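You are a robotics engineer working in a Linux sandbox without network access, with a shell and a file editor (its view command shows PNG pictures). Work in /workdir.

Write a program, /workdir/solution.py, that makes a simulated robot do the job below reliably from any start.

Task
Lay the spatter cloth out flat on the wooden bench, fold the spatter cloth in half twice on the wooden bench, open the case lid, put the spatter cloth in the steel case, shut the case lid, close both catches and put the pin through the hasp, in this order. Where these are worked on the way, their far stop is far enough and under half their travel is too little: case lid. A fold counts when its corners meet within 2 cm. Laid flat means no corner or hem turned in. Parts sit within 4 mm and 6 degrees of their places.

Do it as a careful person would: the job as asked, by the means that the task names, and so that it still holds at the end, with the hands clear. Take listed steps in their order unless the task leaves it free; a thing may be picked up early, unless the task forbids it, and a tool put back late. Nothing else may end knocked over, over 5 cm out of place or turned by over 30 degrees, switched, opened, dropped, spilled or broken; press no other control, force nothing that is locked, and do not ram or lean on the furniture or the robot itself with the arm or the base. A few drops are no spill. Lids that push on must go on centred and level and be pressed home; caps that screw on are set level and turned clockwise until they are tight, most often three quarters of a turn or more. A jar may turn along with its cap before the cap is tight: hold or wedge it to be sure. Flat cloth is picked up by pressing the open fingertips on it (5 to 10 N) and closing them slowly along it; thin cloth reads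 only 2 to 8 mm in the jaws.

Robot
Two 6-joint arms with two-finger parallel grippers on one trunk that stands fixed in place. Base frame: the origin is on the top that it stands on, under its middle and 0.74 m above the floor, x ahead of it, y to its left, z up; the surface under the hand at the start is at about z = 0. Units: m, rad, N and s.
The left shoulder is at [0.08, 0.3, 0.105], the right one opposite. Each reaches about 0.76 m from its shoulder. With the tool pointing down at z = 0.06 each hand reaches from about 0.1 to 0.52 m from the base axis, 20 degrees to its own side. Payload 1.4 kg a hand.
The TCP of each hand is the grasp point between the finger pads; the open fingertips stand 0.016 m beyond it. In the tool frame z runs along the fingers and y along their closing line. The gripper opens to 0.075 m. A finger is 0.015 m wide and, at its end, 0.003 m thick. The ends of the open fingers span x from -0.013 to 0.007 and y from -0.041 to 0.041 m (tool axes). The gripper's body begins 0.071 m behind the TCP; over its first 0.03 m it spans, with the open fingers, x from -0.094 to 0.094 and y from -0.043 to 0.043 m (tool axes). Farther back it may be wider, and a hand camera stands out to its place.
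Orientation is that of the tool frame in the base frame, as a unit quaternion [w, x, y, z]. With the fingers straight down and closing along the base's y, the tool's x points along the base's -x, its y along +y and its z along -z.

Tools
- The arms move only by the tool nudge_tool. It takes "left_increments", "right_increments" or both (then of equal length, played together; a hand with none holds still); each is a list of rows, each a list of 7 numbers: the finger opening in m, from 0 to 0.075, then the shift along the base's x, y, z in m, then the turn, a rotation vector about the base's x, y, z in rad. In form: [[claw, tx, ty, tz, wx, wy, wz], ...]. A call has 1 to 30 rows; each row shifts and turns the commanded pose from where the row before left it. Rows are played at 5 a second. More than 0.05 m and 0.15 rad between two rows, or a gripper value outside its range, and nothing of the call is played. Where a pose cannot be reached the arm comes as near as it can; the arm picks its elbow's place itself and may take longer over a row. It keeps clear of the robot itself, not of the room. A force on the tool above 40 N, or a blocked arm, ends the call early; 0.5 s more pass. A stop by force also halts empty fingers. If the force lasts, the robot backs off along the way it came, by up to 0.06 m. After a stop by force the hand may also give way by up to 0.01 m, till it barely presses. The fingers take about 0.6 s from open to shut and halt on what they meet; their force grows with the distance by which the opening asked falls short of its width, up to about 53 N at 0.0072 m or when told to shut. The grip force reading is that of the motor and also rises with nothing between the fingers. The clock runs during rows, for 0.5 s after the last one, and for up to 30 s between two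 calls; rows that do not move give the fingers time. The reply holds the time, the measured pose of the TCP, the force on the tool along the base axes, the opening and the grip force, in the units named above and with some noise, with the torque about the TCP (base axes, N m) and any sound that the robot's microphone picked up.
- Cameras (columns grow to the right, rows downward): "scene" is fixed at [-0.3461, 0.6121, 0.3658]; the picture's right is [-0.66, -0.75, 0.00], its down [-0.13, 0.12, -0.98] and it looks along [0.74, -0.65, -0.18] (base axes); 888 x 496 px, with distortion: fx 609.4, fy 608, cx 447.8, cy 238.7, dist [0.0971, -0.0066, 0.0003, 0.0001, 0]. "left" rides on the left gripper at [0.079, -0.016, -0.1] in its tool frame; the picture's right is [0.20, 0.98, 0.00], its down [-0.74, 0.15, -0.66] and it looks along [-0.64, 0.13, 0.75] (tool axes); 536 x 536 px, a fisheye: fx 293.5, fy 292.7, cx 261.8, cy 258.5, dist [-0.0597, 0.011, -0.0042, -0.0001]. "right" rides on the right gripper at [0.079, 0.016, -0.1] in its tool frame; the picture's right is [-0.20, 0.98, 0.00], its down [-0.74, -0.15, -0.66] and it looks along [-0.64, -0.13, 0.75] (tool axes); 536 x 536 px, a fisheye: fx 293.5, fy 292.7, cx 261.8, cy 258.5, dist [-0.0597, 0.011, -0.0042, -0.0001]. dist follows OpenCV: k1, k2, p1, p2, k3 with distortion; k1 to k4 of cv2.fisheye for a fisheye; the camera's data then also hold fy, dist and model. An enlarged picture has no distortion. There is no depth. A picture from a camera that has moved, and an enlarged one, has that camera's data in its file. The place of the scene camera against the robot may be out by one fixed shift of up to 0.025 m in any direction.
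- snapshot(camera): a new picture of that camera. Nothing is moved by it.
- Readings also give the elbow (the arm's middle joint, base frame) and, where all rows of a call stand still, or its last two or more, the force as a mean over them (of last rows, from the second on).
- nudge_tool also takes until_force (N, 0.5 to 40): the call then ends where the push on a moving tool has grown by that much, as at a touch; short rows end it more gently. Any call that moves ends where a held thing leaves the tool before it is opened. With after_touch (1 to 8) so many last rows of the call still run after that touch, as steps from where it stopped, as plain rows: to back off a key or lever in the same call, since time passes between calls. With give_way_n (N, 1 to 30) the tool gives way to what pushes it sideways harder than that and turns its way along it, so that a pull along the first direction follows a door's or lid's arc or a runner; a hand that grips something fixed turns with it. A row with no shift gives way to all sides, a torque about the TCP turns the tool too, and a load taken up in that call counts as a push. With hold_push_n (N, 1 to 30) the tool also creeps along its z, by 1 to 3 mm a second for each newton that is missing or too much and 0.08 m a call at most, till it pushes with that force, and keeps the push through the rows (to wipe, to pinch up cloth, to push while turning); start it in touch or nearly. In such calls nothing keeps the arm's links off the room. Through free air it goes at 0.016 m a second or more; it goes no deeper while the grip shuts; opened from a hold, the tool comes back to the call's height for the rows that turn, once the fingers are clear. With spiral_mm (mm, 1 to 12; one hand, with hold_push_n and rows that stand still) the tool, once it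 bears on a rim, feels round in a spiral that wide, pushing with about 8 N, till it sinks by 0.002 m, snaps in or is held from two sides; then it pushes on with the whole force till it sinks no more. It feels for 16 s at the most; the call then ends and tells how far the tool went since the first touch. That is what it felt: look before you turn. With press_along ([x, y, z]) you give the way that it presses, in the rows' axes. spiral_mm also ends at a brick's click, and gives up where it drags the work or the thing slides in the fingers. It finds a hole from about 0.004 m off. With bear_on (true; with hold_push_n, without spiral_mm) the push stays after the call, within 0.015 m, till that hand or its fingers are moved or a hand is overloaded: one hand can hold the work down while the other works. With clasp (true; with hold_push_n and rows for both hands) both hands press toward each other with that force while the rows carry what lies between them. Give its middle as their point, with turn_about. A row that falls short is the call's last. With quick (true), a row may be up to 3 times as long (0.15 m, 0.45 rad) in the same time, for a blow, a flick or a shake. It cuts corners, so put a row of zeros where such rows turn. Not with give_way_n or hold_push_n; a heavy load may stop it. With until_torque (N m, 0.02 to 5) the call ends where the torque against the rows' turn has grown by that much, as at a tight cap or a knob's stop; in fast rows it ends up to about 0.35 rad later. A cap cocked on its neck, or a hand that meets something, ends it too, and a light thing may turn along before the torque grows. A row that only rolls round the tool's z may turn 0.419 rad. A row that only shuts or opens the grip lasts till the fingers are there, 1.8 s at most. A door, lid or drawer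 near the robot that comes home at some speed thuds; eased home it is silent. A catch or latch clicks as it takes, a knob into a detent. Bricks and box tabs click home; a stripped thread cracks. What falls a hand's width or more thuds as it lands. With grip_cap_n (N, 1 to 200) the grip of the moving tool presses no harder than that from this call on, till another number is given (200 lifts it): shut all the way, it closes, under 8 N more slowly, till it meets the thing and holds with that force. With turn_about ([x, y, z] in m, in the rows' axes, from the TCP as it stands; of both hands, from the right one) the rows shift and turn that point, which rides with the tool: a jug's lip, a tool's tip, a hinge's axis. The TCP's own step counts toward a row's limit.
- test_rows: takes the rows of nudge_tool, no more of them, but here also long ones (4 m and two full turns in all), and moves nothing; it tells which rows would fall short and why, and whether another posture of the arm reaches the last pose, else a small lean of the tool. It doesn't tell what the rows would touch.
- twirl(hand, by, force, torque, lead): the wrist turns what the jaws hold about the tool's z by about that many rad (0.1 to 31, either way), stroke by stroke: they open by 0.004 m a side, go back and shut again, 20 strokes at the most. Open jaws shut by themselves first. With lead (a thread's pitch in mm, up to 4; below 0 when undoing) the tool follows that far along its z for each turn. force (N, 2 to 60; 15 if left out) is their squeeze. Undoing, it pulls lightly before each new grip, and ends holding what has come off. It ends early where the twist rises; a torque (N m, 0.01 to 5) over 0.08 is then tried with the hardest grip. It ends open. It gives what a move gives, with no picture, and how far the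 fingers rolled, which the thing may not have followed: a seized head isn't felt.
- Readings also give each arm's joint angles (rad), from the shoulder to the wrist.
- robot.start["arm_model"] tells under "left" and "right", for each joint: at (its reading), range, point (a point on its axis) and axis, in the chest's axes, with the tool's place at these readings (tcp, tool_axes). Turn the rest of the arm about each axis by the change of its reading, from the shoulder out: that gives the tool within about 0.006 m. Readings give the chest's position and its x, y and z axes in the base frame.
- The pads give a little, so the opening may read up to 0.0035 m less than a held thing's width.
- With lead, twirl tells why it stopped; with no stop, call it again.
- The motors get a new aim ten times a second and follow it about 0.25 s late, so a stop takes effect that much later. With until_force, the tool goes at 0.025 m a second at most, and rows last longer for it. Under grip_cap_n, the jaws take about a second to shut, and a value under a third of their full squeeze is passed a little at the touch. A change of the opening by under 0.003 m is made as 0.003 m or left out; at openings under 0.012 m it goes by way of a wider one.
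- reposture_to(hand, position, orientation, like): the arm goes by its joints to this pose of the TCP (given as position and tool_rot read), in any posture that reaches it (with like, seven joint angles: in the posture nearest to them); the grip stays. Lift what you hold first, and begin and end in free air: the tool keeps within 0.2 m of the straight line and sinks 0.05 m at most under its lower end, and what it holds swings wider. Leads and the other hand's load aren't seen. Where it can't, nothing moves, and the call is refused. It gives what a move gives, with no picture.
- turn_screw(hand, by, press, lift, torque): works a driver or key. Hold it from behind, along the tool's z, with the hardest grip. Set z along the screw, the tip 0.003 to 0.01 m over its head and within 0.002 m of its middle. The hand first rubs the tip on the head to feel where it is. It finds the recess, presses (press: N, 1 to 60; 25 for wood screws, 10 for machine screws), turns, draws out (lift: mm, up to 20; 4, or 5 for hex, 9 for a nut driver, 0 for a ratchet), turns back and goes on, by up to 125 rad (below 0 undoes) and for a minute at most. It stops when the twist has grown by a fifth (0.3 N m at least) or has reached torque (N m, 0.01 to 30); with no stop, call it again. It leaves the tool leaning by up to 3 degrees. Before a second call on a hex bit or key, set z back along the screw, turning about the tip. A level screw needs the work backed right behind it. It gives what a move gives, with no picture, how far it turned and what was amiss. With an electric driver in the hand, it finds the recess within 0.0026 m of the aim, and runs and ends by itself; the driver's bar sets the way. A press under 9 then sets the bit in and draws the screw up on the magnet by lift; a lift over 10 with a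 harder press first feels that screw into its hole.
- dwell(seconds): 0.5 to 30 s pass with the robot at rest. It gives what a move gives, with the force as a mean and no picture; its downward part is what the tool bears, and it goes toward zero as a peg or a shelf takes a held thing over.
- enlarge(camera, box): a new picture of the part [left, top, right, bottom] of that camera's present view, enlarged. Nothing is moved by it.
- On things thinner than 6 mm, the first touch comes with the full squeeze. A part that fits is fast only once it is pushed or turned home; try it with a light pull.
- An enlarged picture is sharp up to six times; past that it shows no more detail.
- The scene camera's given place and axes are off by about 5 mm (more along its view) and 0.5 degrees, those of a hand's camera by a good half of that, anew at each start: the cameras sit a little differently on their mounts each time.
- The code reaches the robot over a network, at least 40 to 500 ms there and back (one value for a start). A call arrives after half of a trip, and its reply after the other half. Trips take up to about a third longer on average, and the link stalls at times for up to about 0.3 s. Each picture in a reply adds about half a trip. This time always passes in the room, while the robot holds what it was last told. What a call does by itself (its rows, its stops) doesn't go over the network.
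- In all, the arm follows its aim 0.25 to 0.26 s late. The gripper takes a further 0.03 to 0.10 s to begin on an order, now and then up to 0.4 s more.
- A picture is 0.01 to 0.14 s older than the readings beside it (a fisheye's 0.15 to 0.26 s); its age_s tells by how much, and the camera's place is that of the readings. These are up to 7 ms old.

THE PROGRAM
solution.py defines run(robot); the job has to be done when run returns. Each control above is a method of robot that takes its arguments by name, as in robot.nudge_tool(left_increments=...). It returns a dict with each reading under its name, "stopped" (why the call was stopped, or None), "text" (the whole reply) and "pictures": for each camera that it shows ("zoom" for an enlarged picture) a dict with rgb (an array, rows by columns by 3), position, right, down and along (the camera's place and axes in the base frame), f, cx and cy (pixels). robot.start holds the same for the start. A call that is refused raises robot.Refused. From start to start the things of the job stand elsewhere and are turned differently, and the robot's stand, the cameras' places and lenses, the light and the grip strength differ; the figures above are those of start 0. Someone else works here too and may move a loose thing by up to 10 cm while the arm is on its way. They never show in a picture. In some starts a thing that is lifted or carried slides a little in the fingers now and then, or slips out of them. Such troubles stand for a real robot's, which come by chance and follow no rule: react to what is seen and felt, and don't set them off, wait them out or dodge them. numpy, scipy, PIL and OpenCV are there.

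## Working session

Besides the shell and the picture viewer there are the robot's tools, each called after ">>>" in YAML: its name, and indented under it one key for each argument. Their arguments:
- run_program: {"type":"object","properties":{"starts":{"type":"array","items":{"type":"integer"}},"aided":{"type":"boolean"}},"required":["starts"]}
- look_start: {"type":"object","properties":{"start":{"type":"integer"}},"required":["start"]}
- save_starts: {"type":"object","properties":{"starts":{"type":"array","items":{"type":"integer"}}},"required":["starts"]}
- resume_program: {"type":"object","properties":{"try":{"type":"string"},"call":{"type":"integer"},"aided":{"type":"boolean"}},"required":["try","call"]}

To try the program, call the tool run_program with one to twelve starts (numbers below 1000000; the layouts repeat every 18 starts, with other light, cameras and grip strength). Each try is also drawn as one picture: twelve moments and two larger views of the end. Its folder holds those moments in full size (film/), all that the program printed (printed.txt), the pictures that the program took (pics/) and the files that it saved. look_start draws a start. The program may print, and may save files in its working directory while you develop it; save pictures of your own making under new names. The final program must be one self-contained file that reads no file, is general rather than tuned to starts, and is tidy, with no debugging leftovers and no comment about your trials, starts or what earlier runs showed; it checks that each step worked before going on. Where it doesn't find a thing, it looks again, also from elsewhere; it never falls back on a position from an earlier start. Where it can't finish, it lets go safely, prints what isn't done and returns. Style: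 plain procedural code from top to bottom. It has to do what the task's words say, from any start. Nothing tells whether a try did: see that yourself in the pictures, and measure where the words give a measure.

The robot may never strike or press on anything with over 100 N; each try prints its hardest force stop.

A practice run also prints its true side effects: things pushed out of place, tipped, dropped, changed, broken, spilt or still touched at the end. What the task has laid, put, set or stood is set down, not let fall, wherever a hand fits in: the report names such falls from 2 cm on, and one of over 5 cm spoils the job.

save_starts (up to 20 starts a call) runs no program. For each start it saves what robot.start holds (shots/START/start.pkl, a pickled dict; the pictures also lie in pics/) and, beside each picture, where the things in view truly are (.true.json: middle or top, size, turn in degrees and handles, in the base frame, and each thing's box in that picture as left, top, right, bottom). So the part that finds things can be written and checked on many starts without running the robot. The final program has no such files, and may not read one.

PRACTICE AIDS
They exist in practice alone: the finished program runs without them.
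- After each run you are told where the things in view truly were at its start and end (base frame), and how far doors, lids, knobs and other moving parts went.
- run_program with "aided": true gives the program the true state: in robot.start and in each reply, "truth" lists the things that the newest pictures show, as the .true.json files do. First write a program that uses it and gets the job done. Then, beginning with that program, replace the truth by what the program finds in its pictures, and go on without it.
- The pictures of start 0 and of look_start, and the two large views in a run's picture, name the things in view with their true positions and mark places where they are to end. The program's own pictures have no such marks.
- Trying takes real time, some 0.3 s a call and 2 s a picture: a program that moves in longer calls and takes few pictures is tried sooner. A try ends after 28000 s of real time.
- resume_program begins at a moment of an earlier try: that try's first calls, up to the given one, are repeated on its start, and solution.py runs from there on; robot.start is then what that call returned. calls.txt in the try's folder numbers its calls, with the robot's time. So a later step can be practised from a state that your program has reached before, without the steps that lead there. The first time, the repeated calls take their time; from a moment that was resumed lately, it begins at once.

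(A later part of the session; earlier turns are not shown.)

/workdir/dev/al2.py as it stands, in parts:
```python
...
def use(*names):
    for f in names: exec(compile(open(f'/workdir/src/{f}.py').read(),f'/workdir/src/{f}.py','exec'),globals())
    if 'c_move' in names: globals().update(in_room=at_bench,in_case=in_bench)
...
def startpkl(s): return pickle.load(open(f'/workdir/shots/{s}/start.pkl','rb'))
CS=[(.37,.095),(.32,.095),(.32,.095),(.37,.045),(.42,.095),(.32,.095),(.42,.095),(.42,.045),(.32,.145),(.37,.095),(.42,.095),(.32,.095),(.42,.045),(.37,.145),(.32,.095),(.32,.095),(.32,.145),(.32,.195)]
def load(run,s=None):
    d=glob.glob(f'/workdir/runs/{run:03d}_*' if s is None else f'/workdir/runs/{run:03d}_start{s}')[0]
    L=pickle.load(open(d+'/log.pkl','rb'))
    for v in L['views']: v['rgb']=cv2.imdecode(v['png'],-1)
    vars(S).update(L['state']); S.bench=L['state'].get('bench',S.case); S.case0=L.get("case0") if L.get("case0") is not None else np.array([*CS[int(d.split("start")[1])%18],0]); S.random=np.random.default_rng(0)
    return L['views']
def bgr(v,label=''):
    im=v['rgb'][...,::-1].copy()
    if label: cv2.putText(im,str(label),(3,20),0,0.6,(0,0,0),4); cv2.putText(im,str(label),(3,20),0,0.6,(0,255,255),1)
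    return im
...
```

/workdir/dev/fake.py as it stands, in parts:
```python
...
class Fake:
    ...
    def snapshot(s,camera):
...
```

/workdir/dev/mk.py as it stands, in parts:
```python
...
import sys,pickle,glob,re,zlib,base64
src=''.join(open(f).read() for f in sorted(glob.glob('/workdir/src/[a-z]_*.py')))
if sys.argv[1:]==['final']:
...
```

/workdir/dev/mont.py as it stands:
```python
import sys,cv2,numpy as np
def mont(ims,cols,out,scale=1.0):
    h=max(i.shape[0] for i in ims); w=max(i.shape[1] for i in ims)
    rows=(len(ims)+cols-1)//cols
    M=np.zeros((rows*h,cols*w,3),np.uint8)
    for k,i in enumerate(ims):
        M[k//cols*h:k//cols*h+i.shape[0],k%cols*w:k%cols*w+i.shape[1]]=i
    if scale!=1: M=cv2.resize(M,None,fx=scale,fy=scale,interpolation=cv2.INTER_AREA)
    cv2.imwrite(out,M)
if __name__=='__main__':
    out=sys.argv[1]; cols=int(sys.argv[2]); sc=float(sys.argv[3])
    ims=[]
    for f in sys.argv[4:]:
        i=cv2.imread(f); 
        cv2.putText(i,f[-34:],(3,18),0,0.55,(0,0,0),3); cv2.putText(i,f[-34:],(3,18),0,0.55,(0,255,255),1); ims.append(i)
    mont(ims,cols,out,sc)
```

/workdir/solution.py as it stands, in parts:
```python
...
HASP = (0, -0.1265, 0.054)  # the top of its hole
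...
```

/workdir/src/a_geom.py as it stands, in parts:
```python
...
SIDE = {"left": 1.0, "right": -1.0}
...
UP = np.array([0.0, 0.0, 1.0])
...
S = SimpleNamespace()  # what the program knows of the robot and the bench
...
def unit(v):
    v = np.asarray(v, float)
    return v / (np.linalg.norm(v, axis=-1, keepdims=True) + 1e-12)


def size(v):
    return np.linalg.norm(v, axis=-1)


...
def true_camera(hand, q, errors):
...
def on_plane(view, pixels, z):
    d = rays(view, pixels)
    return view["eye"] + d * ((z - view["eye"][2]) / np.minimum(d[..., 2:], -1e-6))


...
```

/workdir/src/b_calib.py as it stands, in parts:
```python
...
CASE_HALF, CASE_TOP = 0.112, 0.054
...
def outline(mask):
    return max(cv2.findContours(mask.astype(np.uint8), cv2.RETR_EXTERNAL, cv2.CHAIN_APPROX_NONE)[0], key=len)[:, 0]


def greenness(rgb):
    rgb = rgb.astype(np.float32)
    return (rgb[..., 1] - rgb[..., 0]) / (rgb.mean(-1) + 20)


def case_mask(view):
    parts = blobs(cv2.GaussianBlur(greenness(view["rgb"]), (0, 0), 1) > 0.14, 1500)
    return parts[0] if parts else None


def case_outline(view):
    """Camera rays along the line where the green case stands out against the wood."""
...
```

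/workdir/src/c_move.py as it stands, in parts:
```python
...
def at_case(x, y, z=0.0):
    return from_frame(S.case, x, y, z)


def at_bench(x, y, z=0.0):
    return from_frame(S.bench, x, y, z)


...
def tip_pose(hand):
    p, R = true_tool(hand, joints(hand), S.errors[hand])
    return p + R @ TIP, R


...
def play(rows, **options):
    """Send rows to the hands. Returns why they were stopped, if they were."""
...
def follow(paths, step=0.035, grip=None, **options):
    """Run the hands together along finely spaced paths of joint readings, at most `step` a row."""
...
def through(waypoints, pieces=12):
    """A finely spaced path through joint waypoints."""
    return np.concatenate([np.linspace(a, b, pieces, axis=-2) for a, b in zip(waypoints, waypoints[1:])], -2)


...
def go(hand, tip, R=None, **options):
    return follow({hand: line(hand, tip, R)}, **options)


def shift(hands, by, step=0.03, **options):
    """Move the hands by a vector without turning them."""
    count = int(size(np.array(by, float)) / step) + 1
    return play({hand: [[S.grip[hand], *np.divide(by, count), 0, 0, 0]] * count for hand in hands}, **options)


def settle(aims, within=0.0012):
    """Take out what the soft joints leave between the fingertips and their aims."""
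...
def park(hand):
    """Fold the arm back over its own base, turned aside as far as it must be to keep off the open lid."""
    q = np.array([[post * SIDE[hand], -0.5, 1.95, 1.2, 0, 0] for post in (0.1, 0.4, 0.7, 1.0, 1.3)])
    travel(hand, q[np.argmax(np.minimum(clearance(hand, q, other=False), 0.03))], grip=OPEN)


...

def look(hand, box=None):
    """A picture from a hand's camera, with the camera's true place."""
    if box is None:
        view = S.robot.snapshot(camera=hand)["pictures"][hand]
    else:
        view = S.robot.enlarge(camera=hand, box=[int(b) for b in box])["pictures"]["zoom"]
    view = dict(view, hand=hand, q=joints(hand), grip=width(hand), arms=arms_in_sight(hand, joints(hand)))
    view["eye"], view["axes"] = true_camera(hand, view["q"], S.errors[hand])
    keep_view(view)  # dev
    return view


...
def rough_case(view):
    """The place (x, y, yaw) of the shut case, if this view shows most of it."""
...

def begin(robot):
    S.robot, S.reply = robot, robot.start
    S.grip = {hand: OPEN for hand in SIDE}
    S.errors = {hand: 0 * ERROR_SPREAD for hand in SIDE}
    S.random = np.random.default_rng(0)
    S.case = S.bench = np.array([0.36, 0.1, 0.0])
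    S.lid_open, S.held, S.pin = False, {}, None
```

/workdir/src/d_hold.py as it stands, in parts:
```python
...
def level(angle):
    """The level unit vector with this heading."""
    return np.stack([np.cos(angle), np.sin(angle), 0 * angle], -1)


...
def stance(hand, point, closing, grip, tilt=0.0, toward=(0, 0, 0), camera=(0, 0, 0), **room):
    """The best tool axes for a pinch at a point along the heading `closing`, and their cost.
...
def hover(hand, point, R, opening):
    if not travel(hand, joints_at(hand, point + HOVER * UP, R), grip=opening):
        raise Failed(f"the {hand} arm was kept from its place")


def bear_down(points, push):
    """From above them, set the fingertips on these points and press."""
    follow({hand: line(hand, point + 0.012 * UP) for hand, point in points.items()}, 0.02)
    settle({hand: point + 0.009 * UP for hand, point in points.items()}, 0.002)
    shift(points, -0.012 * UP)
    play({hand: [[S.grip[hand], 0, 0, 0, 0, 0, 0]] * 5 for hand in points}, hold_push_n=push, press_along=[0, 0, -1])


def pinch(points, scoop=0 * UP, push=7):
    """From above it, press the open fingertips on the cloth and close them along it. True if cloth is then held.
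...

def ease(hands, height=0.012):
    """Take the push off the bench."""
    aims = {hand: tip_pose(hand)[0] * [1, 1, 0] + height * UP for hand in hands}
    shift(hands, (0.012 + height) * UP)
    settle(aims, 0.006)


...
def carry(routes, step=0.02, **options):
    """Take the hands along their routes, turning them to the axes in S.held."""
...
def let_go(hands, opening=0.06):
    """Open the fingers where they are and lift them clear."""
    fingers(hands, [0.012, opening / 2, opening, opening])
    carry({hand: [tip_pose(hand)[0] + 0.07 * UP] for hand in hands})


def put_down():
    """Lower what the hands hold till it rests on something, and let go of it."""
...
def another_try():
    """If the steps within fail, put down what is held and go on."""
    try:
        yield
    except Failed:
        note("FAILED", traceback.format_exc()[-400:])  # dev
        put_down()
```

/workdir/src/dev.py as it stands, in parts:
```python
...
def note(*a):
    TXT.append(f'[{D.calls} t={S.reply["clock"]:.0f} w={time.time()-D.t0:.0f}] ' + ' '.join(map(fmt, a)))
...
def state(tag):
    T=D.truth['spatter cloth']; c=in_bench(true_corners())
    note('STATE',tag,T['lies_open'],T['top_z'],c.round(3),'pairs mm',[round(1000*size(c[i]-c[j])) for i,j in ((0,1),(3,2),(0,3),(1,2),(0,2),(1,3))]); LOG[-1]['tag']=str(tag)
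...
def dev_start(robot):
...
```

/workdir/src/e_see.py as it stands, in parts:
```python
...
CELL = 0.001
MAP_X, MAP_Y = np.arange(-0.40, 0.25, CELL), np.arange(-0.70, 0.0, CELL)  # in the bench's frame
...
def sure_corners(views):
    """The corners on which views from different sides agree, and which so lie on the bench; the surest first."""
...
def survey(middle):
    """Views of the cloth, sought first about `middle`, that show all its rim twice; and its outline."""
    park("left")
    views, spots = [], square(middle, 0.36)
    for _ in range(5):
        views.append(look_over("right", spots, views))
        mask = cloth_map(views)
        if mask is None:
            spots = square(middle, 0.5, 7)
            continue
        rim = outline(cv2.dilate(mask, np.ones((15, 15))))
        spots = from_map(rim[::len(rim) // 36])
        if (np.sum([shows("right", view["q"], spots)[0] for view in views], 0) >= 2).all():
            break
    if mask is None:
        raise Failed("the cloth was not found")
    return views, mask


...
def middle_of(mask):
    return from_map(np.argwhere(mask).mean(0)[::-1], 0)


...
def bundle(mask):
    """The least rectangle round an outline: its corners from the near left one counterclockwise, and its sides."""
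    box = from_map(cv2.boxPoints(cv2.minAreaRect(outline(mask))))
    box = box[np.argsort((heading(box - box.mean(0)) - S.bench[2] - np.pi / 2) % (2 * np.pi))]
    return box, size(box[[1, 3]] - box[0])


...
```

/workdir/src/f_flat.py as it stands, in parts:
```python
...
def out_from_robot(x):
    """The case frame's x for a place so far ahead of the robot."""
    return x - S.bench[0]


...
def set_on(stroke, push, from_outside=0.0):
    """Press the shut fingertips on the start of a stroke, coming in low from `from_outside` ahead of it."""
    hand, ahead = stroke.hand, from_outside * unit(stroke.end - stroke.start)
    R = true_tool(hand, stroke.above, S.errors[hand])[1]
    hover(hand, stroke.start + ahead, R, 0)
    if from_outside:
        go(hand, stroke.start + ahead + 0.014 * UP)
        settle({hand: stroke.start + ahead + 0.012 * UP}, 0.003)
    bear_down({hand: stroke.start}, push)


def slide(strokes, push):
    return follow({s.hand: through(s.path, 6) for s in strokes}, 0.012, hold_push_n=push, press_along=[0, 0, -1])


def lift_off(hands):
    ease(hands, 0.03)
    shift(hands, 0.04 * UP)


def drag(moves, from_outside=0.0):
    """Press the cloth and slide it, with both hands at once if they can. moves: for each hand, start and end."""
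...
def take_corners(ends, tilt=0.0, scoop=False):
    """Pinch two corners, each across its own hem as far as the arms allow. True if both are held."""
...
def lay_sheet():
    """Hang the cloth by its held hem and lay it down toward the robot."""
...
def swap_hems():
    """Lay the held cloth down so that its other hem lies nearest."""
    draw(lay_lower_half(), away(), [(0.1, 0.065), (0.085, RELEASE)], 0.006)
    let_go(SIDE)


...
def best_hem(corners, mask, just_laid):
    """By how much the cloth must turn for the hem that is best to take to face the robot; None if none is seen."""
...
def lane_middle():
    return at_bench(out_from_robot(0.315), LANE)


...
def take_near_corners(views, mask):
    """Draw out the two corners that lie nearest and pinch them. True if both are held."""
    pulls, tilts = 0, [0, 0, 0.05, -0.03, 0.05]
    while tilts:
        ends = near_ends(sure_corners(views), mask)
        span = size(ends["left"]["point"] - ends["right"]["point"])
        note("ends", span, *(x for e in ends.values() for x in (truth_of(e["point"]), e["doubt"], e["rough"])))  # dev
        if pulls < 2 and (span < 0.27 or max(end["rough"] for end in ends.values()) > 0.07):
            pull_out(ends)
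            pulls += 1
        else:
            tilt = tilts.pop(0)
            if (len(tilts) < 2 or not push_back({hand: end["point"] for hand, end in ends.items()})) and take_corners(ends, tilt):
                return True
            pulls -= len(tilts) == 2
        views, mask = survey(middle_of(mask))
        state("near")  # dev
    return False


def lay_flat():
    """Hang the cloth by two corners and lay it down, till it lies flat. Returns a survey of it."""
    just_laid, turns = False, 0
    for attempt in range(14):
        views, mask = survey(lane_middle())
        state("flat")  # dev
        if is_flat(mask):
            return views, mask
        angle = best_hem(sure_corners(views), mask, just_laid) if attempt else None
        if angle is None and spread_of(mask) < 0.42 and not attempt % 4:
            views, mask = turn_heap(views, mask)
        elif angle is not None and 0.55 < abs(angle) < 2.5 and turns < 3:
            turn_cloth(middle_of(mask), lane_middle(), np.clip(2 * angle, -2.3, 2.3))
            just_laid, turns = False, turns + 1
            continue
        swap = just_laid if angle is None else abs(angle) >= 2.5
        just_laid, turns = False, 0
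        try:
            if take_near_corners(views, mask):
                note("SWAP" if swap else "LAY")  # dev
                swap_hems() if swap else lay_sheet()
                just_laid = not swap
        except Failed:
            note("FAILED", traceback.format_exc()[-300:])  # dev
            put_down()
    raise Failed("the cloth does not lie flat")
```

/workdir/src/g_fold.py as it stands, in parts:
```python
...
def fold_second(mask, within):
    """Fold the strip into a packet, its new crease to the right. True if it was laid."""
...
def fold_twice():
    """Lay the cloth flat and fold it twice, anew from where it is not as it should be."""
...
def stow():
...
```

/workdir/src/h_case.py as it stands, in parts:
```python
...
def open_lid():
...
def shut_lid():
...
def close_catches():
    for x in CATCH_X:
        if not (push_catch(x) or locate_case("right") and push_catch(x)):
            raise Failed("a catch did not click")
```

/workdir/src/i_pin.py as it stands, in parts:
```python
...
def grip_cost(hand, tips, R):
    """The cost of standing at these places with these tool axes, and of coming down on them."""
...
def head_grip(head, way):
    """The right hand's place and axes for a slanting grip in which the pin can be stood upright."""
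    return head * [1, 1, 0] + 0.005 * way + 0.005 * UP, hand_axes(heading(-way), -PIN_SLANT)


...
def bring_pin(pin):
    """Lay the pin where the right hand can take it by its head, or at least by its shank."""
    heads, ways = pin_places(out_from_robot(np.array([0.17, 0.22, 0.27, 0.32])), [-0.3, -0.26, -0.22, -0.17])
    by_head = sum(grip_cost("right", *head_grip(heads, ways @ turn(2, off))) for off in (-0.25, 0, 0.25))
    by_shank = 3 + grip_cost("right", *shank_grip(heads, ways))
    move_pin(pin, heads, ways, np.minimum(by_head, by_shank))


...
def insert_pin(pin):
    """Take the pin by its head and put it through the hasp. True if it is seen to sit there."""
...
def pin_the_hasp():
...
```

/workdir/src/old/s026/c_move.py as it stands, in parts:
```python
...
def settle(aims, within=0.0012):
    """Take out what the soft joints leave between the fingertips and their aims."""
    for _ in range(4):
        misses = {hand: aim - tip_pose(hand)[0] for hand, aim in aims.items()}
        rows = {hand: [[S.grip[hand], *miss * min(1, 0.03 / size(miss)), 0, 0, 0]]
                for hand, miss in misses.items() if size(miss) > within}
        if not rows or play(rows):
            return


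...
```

```bash
cd /workdir; sed -n 60,117p src/b_calib.py; cat > /tmp/v.py <<'E'
exec(open('/workdir/dev/al2.py').read()); use('b_calib','c_move','d_hold','e_see')
V=load(28,125); print(len(V)); ims=[]
for v in V[:4]:
    print(v['hand'],v['where'][-2:],v['case'],rough_case(v)); m=case_mask(v); im=bgr(v)
    if m is not None: cv2.drawContours(im,[outline(m)],-1,(255,0,255),1)
    ims.append(im)
mont(ims[:3],3,'/workdir/dev/a.png',.8)
for s in (108,109,110,111,112,115,116,117,118,120,121):
    V=load(28,s); v=V[0]; m=case_mask(v); print(s,(rough_case(v)-[*CS[s%18],0]).round(3), np.round(cv2.minAreaRect(on_plane(v, outline(m), CASE_TOP)[:, :2].astype(np.float32)*1000)[1]))
v=load(28,125)[0]; print(np.round(cv2.minAreaRect(on_plane(v, outline(case_mask(v)), CASE_TOP)[:, :2].astype(np.float32)*1000)[1]))
E
python3 /tmp/v.py
```

```text
                normal[i], normal[j] = a * abs(b * half[j] - eye[j]), b * abs(a * half[i] - eye[i])
                planes.append(unit(normal))
    return (directions @ np.transpose(planes)).max(1)


def outline_misses(case, lines):
    return np.concatenate([outline_miss(eye, directions, case) for eye, directions in lines])


def fingertip_pixels(views):
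    """The two open fingertips: the top ends of what is dark in every picture of one hand."""
    bright = np.percentile([v["rgb"].max(-1) for v in views], 80, axis=0).astype(np.float32)
    view = dict(views[0])
    view["eye"], view["axes"] = true_camera(view["hand"], view["q"], 0 * ERROR_SPREAD)
    p, R = forward(view["hand"], view["q"])
    found = []
    for side in (-1, 1):
        tip = np.array([0.0065, side * 0.0395, 0.016])
        u, v = project(view, p + R @ tip).astype(int) - 25
        window = cv2.resize(bright[v:v + 50, u:u + 50], None, fx=4, fy=4, interpolation=cv2.INTER_CUBIC)
        dark = blobs(window < (np.median(window[:40]) + np.percentile(window[-40:], 15)) / 2)
        if dark:
            rows, columns = np.nonzero(dark[0])
            top = columns[rows < rows.min() + 8].mean(), rows.min()
            found.append((tip, (np.array(top) + 0.5) / 4 - 0.5 + [u, v]))
    return found


def fit_errors(views, case, rest):
    """Both arms' errors and the case's place, from its outline in all views. rest: the joints at the start."""
    lines = [case_outline(v) for v in views]
    views = [(v, line) for v, line in zip(views, lines) if len(line) > 15]
    tips = {h: fingertip_pixels([v for v, _ in views if v["hand"] == h]) for h in SIDE}

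    def misses(x, scale):
        out = []
        for hand, errors in zip(SIDE, x[3:].reshape(2, -1)):
            own = [(v, line) for v, line in views if v["hand"] == hand]
            eyes, axes = true_camera(hand, np.array([v["q"] for v, _ in own]), errors)
            for (_, line), eye, A in zip(own, eyes, axes):
                miss = outline_miss(eye, line @ A.T, x[:3]) / scale
                out.append(np.sign(miss) * np.sqrt(np.log1p(miss ** 2) * 16 / len(line)))
            view = dict(own[0][0], eye=eyes[0], axes=axes[0])
            p, R = true_tool(hand, view["q"], errors)
            out += [(project(view, p + R @ tip) - pixel) / 0.7 for tip, pixel in tips[hand]]
            out += [errors / ERROR_SPREAD, (true_tool(hand, rest[hand], errors)[0] - forward(hand, rest[hand])[0]) / 0.004]
        return np.concatenate(out)

    x = np.r_[case, 0 * ERROR_SPREAD, 0 * ERROR_SPREAD]
    for scale in (0.04, 0.01, 0.003):
        x = least_squares(misses, x, x_scale=np.r_[0.02, 0.02, 0.05, ERROR_SPREAD, ERROR_SPREAD], args=(scale,),
                          max_nfev=15).x
    errors = dict(zip(SIDE, x[3:].reshape(2, -1)))
    left_over = []
    for v, line in views:
        eye, A = true_camera(v["hand"], v["q"], errors[v["hand"]])
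        left_over.append(np.median(abs(outline_miss(eye, line @ A.T, x[:3]))))
    return x[:3], errors, np.array(left_over)
21
left ['find_case', 'look_over'] [0.36 0.1  0.  ] [0.3152 0.1619 0.0114]
left ['get_ready', 'find_case'] [0.3146 0.1614 0.0192] [0.3118 0.1641 0.0095]
left ['get_ready', 'find_case'] [0.3146 0.1614 0.0192] [0.322  0.1684 0.0481]
left ['get_ready', 'find_case'] [0.3146 0.1614 0.0192] [0.3414 0.1834 0.0177]
108 [-0.    -0.031 -0.027] [240. 239.]
109 [ 0.001 -0.029 -0.023] [237. 234.]
110 [-0.013  0.008  0.033] [214. 222.]
111 [ 0.008 -0.038 -0.028] [249. 246.]
112 [0.014 0.037 0.03 ] [231. 225.]
115 [-0.003  0.01  -0.036] [217. 226.]
116 [ 0.006 -0.012  0.021] [234. 234.]
117 [ 0.011  0.014 -0.008] [227. 229.]
118 [0.011 0.029 0.034] [226. 222.]
120 [ 0.011 -0.022  0.012] [250. 248.]
121 [ 0.008  0.028 -0.013] [217. 216.]
[230. 221.]
```

View /workdir/dev/a.png

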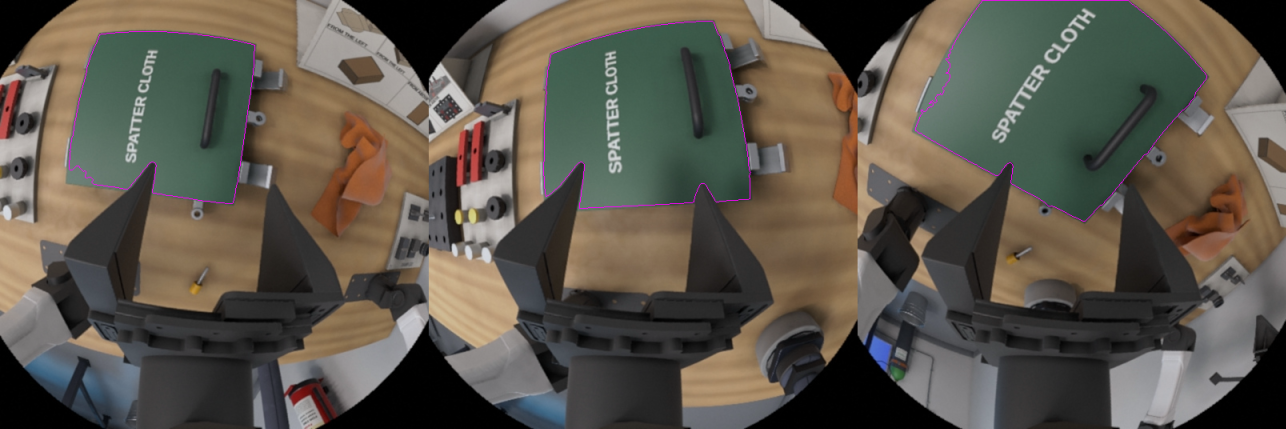

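```bash
cd /workdir; tail -12 runs/028_start125/log.txt | cut -c1-160; cat > /tmp/v.py <<'E'
exec(open('/workdir/dev/al2.py').read()); use('b_calib','c_move','d_hold','e_see')
V=load(28,125); print([len(case_outline(v)) for v in V])
ims=[bgr(v,i) for i,v in enumerate(V)][11:]
v=V[12]; print(np.median(v['rgb'][case_mask(v)],0) if case_mask(v) is not None else None)
for v in V[11:15]: print(np.percentile(greenness(v['rgb']),[50,90,95,99]).round(2), v['rgb'][200:300,200:300].mean((0,1)).round())
mont(ims[:4],4,'/workdir/dev/a.png',.7)
E
python3 /tmp/v.py
```

```text
    r = func(a, **kwargs)
    result = _quantile(arr,
                       quantiles=q,
    ...<2 lines>...
                       out=out,
                       weights=wgt)
    slices_having_nans = np.isnan(arr[-1, ...])
                                  ~~~^^^^^^^^^
IndexError: index -1 is out of bounds for axis 0 with size 0

[141, 162, 115, 83, 93, 136, 134, 134, 131, 142, 91, 0, 5, 0, 0, 0, 0, 0, 0, 12, 0]
[41. 67. 62.]
[0.11 0.15 0.22 0.37] [120. 127. 118.]
[0.12 0.31 0.34 0.39] [ 98. 110. 102.]
[0.07 0.16 0.28 0.32] [107. 103.  85.]
[0.08 0.14 0.17 0.36] [126. 118.  92.]
```

View /workdir/dev/a.png

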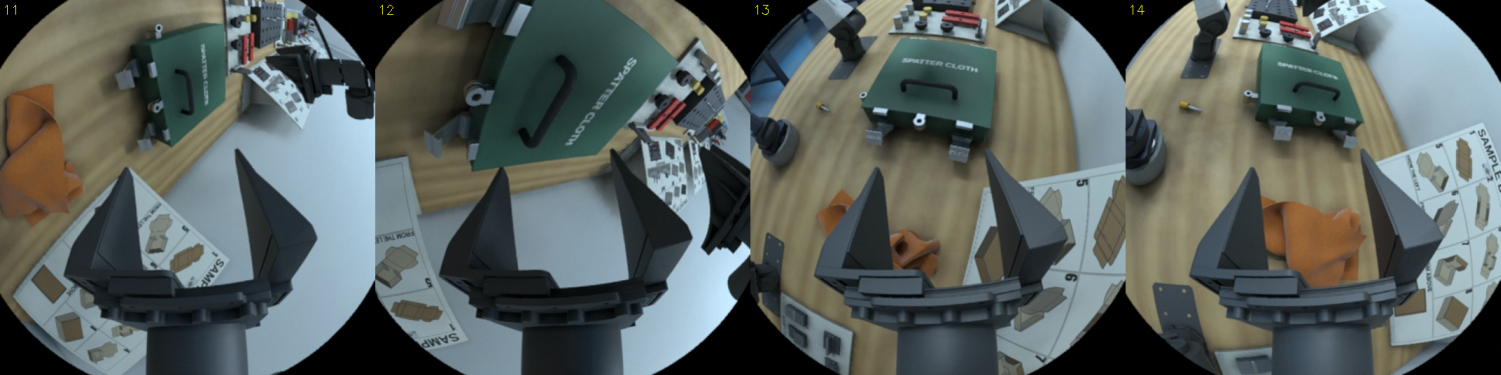

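```bash
cd /workdir; ls shots | tr '\n' ' '; cat > /tmp/v.py <<'E'
exec(open('/workdir/dev/al2.py').read()); use('b_calib','c_move','d_hold','e_see')
def stat(im):
    rgb=np.log(cv2.GaussianBlur(im.astype(np.float32),(0,0),.8)+3); T=np.stack([rgb[...,0]-rgb[...,1],rgb[...,1]-rgb[...,2]],-1)
    g=np.median(T[455:530,225:305].reshape(-1,2),0); m=g+[.2,.35]
    P=T[:355].reshape(-1,2)
    for r in (.2,.12,.08): k=(abs(P-m)<[r*.75,r]).all(1); m=np.median(P[k],0) if k.any() else m
    return g,m,k.sum(),im[455:530,225:305].mean()
R=[]
for s in sorted(map(int,os.listdir('/workdir/shots'))):
    st=startpkl(s)
    for h in SIDE: g,m,n,b=stat(st['pictures'][h]['rgb']); R.append([s,*g,*m,*(m-g),n,b])
R=np.array(R); print(R.min(0).round(2),R.max(0).round(2),R.std(0).round(3),R.mean(0).round(2),sep='\n')
for s in (125,108,117):
    V=load(28,s)
    for h in SIDE:
        A=np.array([[*g,*m,n] for v in V[:22] if v.get('hand')==h for g,m,n,b in [stat(v['rgb'])]]); print(s,h,A.mean(0).round(2),A.std(0).round(3))
E
python3 /tmp/v.py
```

```text
0 1 10 11 12 13 14 15 16 17 18 2 27 3 35 36 4 45 5 54 6 7 8 9 [    0.      -0.08    -0.07     0.14     0.28     0.2      0.34 52035.      40.49]
[   54.       0.06     0.05     0.27     0.41     0.23     0.38 90797.      76.63]
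[   13.93      0.031     0.026     0.028     0.029     0.007     0.008 11894.888     8.127]
[   15.33    -0.01    -0.       0.21     0.35     0.22     0.36 73624.33    59.38]
125 left [    0.01    -0.01     0.2      0.3  60505.09] [    0.027     0.021     0.004     0.012 13167.356]
125 right [   -0.18    -0.1      0.04     0.22 62023.8 ] [    0.019     0.029     0.007     0.017 14899.466]
108 left [   -0.02     0.03     0.17     0.35 63965.75] [    0.026     0.023     0.006     0.016 17001.907]
108 right [    0.05     0.07     0.22     0.37 58671.9 ] [    0.029     0.029     0.007     0.018 10181.254]
117 left [   -0.09    -0.04     0.11     0.27 62910.5 ] [    0.019     0.019     0.005     0.01  16980.518]
117 right [   -0.01    -0.       0.18     0.3  57304.8 ] [    0.043     0.027     0.007     0.016 20167.045]
```

```bash
cd /workdir; cp src/f_flat.py src/old/f_flat_33.py; python3 - <<'E'
def sub(f,*pairs):
    s=open('/workdir/src/'+f).read()
    for a,b in pairs:
        assert s.count(a)==1,(f,a,s.count(a)); s=s.replace(a,b)
    open('/workdir/src/'+f,'w').write(s)
sub('c_move.py',('''    view["eye"], view["axes"] = true_camera(hand, view["q"], S.errors[hand])
    keep''','''    view["eye"], view["axes"] = true_camera(hand, view["q"], S.errors[hand])
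    view["rgb"] = np.clip(view["rgb"] * S.balance[hand] + 0.5, 0, 255).astype(np.uint8)
    keep'''),
('''def look(hand, box=None):
    """A picture from a hand's camera, with the camera's true place."""''','''def white_balance(picture):
    """The colour gains that make the gripper's body, at the foot of its camera's picture, a neutral grey."""
    grey = picture["rgb"][455:530, 225:305].mean((0, 1))
    return grey[1] / grey


def look(hand, box=None):
    """A picture from a hand's camera, in true colours and with the camera's true place."""'''),
('''    S.random = np.random.default_rng(0)
''','''    S.balance = {hand: white_balance(robot.start["pictures"][hand]) for hand in SIDE}
    S.random = np.random.default_rng(0)
'''))
sub('b_calib.py',('''    tips = {h: fingertip''','''    if min(sum(v["hand"] == hand for v, _ in views) for hand in SIDE) < 4:
        return case, S.errors, np.ones(1)
    tips = {h: fingertip'''))
sub('dev.py',('''    begin(robot)
    robot.start=dict(robot.start,pictures={h:robot.snapshot(camera=h)['pictures'][h] for h in SIDE})
''','''    S.reply=robot.start
    robot.start=dict(robot.start,pictures={h:robot.snapshot(camera=h)['pictures'][h] for h in SIDE}); begin(robot)
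'''))
sub('f_flat.py',('''    if from_outside:
        go(hand, stroke.start + ahead + 0.014 * UP)
        settle({hand: stroke.start + ahead + 0.012 * UP}, 0.003)
    bear_down({hand: stroke.start}, push)
''','''    bench = 0
    if from_outside:
        bear_down({hand: stroke.start + ahead}, 3)
        bench = min(tip_pose(hand)[0][2], 0.007)
        ease([hand], bench + 0.012, 0.002)
    bear_down({hand: stroke.start + bench * UP}, push)
'''),
('''    return follow({s.hand: through(s.path, 6) for s in strokes}, 0.012, hold_push_n=push, press_along=[0, 0, -1])
''','''    """Run the strokes, and go on by what the soft arms have stayed behind."""
    pressing = dict(hold_push_n=push, press_along=[0, 0, -1])
    if not follow({s.hand: through(s.path, 6) for s in strokes}, 0.012, **pressing):
        lags = {s.hand: (s.end - tip_pose(s.hand)[0]) * [1, 1, 0] for s in strokes}
        play({hand: [[0, *unit(lag) * np.clip(size(lag) - 0.01, 0, 0.04) / 4, 0, 0, 0]] * 4 for hand, lag in lags.items()}, **pressing)
'''),
('''    ease(hands, 0.03)
    shift(hands, 0.04 * UP)
''','''    shift(hands, 0.09 * UP, 0.04)
'''),
('''    """Draw out the two corners that lie nearest and pinch them. True if both are held."""
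    pulls, tilts = 0, [0, 0, 0.05, -0.03, 0.05]
''','''    """Draw out the two corners that lie nearest and pinch them. Returns if both are held, and if they lay clean."""
    pulls, tilts = 0, [0, 0, 0.05, -0.03, 0.05]
'''),
('''        if pulls < 2 and (span < 0.27 or max(end["rough"] for end in ends.values()) > 0.07):
''','''        clean = span > 0.27 and max(end["rough"] for end in ends.values()) < 0.07
        if not clean and pulls < 2 + (span < 0.25 or not all(end["seen"] for end in ends.values())):
'''),
('''take_corners(ends, tilt):
                return True
            pulls -= len(tilts) == 2
''','''take_corners(ends, tilt):
                return True, clean
            pulls -= not clean
'''),
('''        state("near")  # dev
    return False
''','''        state("near")  # dev
    return False, False
'''),
('''    just_laid, turns = False, 0
    for attempt''','''    lays, turns = 0, 0
    for attempt'''),
('''best_hem(sure_corners(views), mask, just_laid) if''','''best_hem(sure_corners(views), mask, lays > 0) if'''),
('''            just_laid, turns = False, turns + 1
''','''            lays, turns = 0, turns + 1
'''),
('''        swap = just_laid if angle is None else abs(angle) >= 2.5
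        just_laid, turns = False, 0
        try:
            if take_near_corners(views, mask):
                note("SWAP" if swap else "LAY")  # dev
                swap_hems() if swap else lay_sheet()
                just_laid = not swap
        except Failed:
            note("FAILED", traceback.format_exc()[-300:])  # dev
            put_down()
''','''        turns, swap = 0, lays > 0 if angle is None else abs(angle) >= 2.5
        with another_try():
            held, clean = take_near_corners(views, mask)
            swap = lays > 1 or swap and not clean
            note("SWAP" if swap else "LAY", held, clean)  # dev
            if held:
                swap_hems() if swap else lay_sheet()
                lays = 0 if swap else lays + 1
'''))
sub('d_hold.py',('def ease(hands, height=0.012):','def ease(hands, height, within=0.006):'),('settle(aims, 0.006)','settle(aims, within)'))
sub('e_see.py',('''    for _ in range(5):
        views.append''','''    for _ in range(4):
        views.append'''))
E
cat > src/x20.py <<'E'


LIMIT = 700
def is_folded(mask, length):
    sides = bundle(mask)[1]; note("folded?", sides, mask.sum() * CELL ** 2 / sides.prod())
    return abs(sides[0] - length) < .035 and sides[1] < .19
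_flat = lay_flat
def lay_flat():
    if getattr(D, 'strip', 0): raise RuntimeError('no unfold')
    return _flat()
_first = fold_first
def fold_first(*a):
    D.strip = _first(*a); return D.strip
def discard():
    D.over = 1; put_down(); mask = survey(lane_middle())[1]; p = middle_of(mask)
    hover('right', p, stance('right', p, S.bench[2], .06)[0], .06); pinch({'right': p})
    q = at_bench(out_from_robot(.37), -.45)
    carry({'right': [p + .25 * UP, q + .25 * UP, q + .04 * UP]}, .03); let_go(['right'])
def main(robot):
    global LIMIT
    dev_start(robot); LIMIT = S.reply['clock'] + 600
    P.update(tilt=.15 * (D.start in (115, 120)), push=10 if D.start in (111, 120, 109, 116) else 7); note('KIND', P)
    try:
        fold_twice(); LIMIT = 1200
        open_lid(); stow(); shut_lid()
    except Exception:
        note('GAVE UP', traceback.format_exc()[-300:])
        if S.lid_open: return
        discard(); LIMIT = S.reply['clock'] + 280; D.over = 0
    close_catches(); pin_the_hasp(); note('DONE')
E
python3 dev/mk.py x20 21 28; cat > /tmp/s6.py <<'E'
def holds(h): return True
def holds_pin(h): return True
def width(h): return .004
def fakemask(x0,x1,y0,y1):
    m=np.zeros((len(MAP_X),len(MAP_Y)),np.uint8); m[np.ix_((MAP_X>x0)&(MAP_X<x1),(MAP_Y>y0)&(MAP_Y<y1))]=1; return m
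S.trim = {name: np.zeros(2) for name in (*SIDE, "strip")}
_h=hems_about
def hems_about(*a): _h(*a); return .1,.1
x1=min(out_from_robot(.45),.11)
drag({'left':(at_bench(-.1,-.25),at_bench(-.15,-.2)),'right':(at_bench(-.1,-.45),at_bench(-.13,-.46))},.03)
print(_first(fakemask(x1-.3,x1,-.483,-.18),.02)); park('left')
x0=min(out_from_robot(.445),.105)-.21
fold_second(fakemask(x0,x0+.15,-.483,-.18),.02)
def pin_seen(h,p): return p
def locate_case(h): pass
def hole_in(v,a): return at_case(*HASP)
def shank_in(v,a): return 0,0
for head,a in (((.13,.1),2.7),((.25,.17),-2.),((.13,.02),-1.4)):
    pin=SimpleNamespace(head=np.array([*head,.0075]),way=level(np.array(a)))
    for k in range(3):
        if grip_cost("right", *head_grip(pin.head, pin.way)) <= 1: break
        _sd=set_down
        def set_down(h,tip,R): _sd(h,tip,R); D.tip=tip
        bring_pin(pin); set_down=_sd; pin=SimpleNamespace(head=S.pin,way=unit((D.tip-S.pin)*[1,1,0]))
insert_pin(pin)
E
python3 /tmp/g.py /tmp/s6.py 7 17 2>&1 | grep -v -E "carry|hems|closed|hang|release|MISS" | cut -c1-130
```

```text
Traceback (most recent call last):
  File "/tmp/g.py", line 11, in <module>
    try: exec(open(sys.argv[1]).read())
         ~~~~^^^^^^^^^^^^^^^^^^^^^^^^^^
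  File "<string>", line 11, in <module>
  File "/workdir/solution.py", line 1492, in fold_first
    way = raise_middle(mask)
  File "/workdir/solution.py", line 1467, in raise_middle
    points[hand] = on_middle(hand, points[hand], way, inward[hand]) + (S.trim[hand][0] + 0.002 - OVERLAP[hand] / 2) * way
                   ~~~~~~~~~^^^^^^^^^^^^^^^^^^^^^^^^^^^^^^^^^^^^^^^
  File "/workdir/solution.py", line 1445, in on_middle
  [Previous line repeated 992 more times]
RecursionError: maximum recursion depth exceeded
True
7 sim 228 cpu 28
 drag left 0.225 [-0.1,-0.25,0.0] [-0.15,-0.2,0.0] right 0.01363 [-0.1,-0.45,0.0] [-0.13,-0.46,0.0]
 ridge1 0.927 [-0.1631,0.9251,-0.3429] [0.0595,-0.3377,-0.9394] [-0.0,-0.9988,0.05] [-0.0,-0.05,-0.9988] {'left': array([0., 0.]),
 ridge2 0.002553 [-0.05,0.0,-0.9988] 0.149 {'left': array([-0.0008,  0.    ]), 'right': array([0.002, 0.   ]), 'strip': array([0.,
 move_pin right 0.9175 [0.027,3.1416,0.2] [-0.17,0.125,0.0075] [-0.25,-0.22,0.0075]
 move_pin right 0.848 [0.027,3.1416,0.0] [-0.29,-0.025,0.0075] [-0.25,-0.26,0.0075]
 insert 5.927e-05 [0.7383,0.4263,-0.5227] [-0.4527,-0.2613,-0.8525]
 watch 1.417 0.8403 [0.2028,-0.1309,-0.1661]
 aim [0.0,0.0,0.0] [0.0,0.0,0.0] truth [-0.42,0.0815,-0.054] None
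 sits [] [-0.42,0.0815,-0.054] None
17 sim 53 cpu 1
 drag left 0.01593 [-0.1,-0.25,0.0] [-0.15,-0.2,0.0] right 0.107 [-0.1,-0.45,0.0] [-0.13,-0.46,0.0]
 ridge1 0.08021 [0.0,1.0,-0.0] [-0.0,-0.0,-1.0] [-0.0,-0.9888,-0.1494] [0.0,0.1494,-0.9888] {'left': array([0., 0.]), 'right': arr
```

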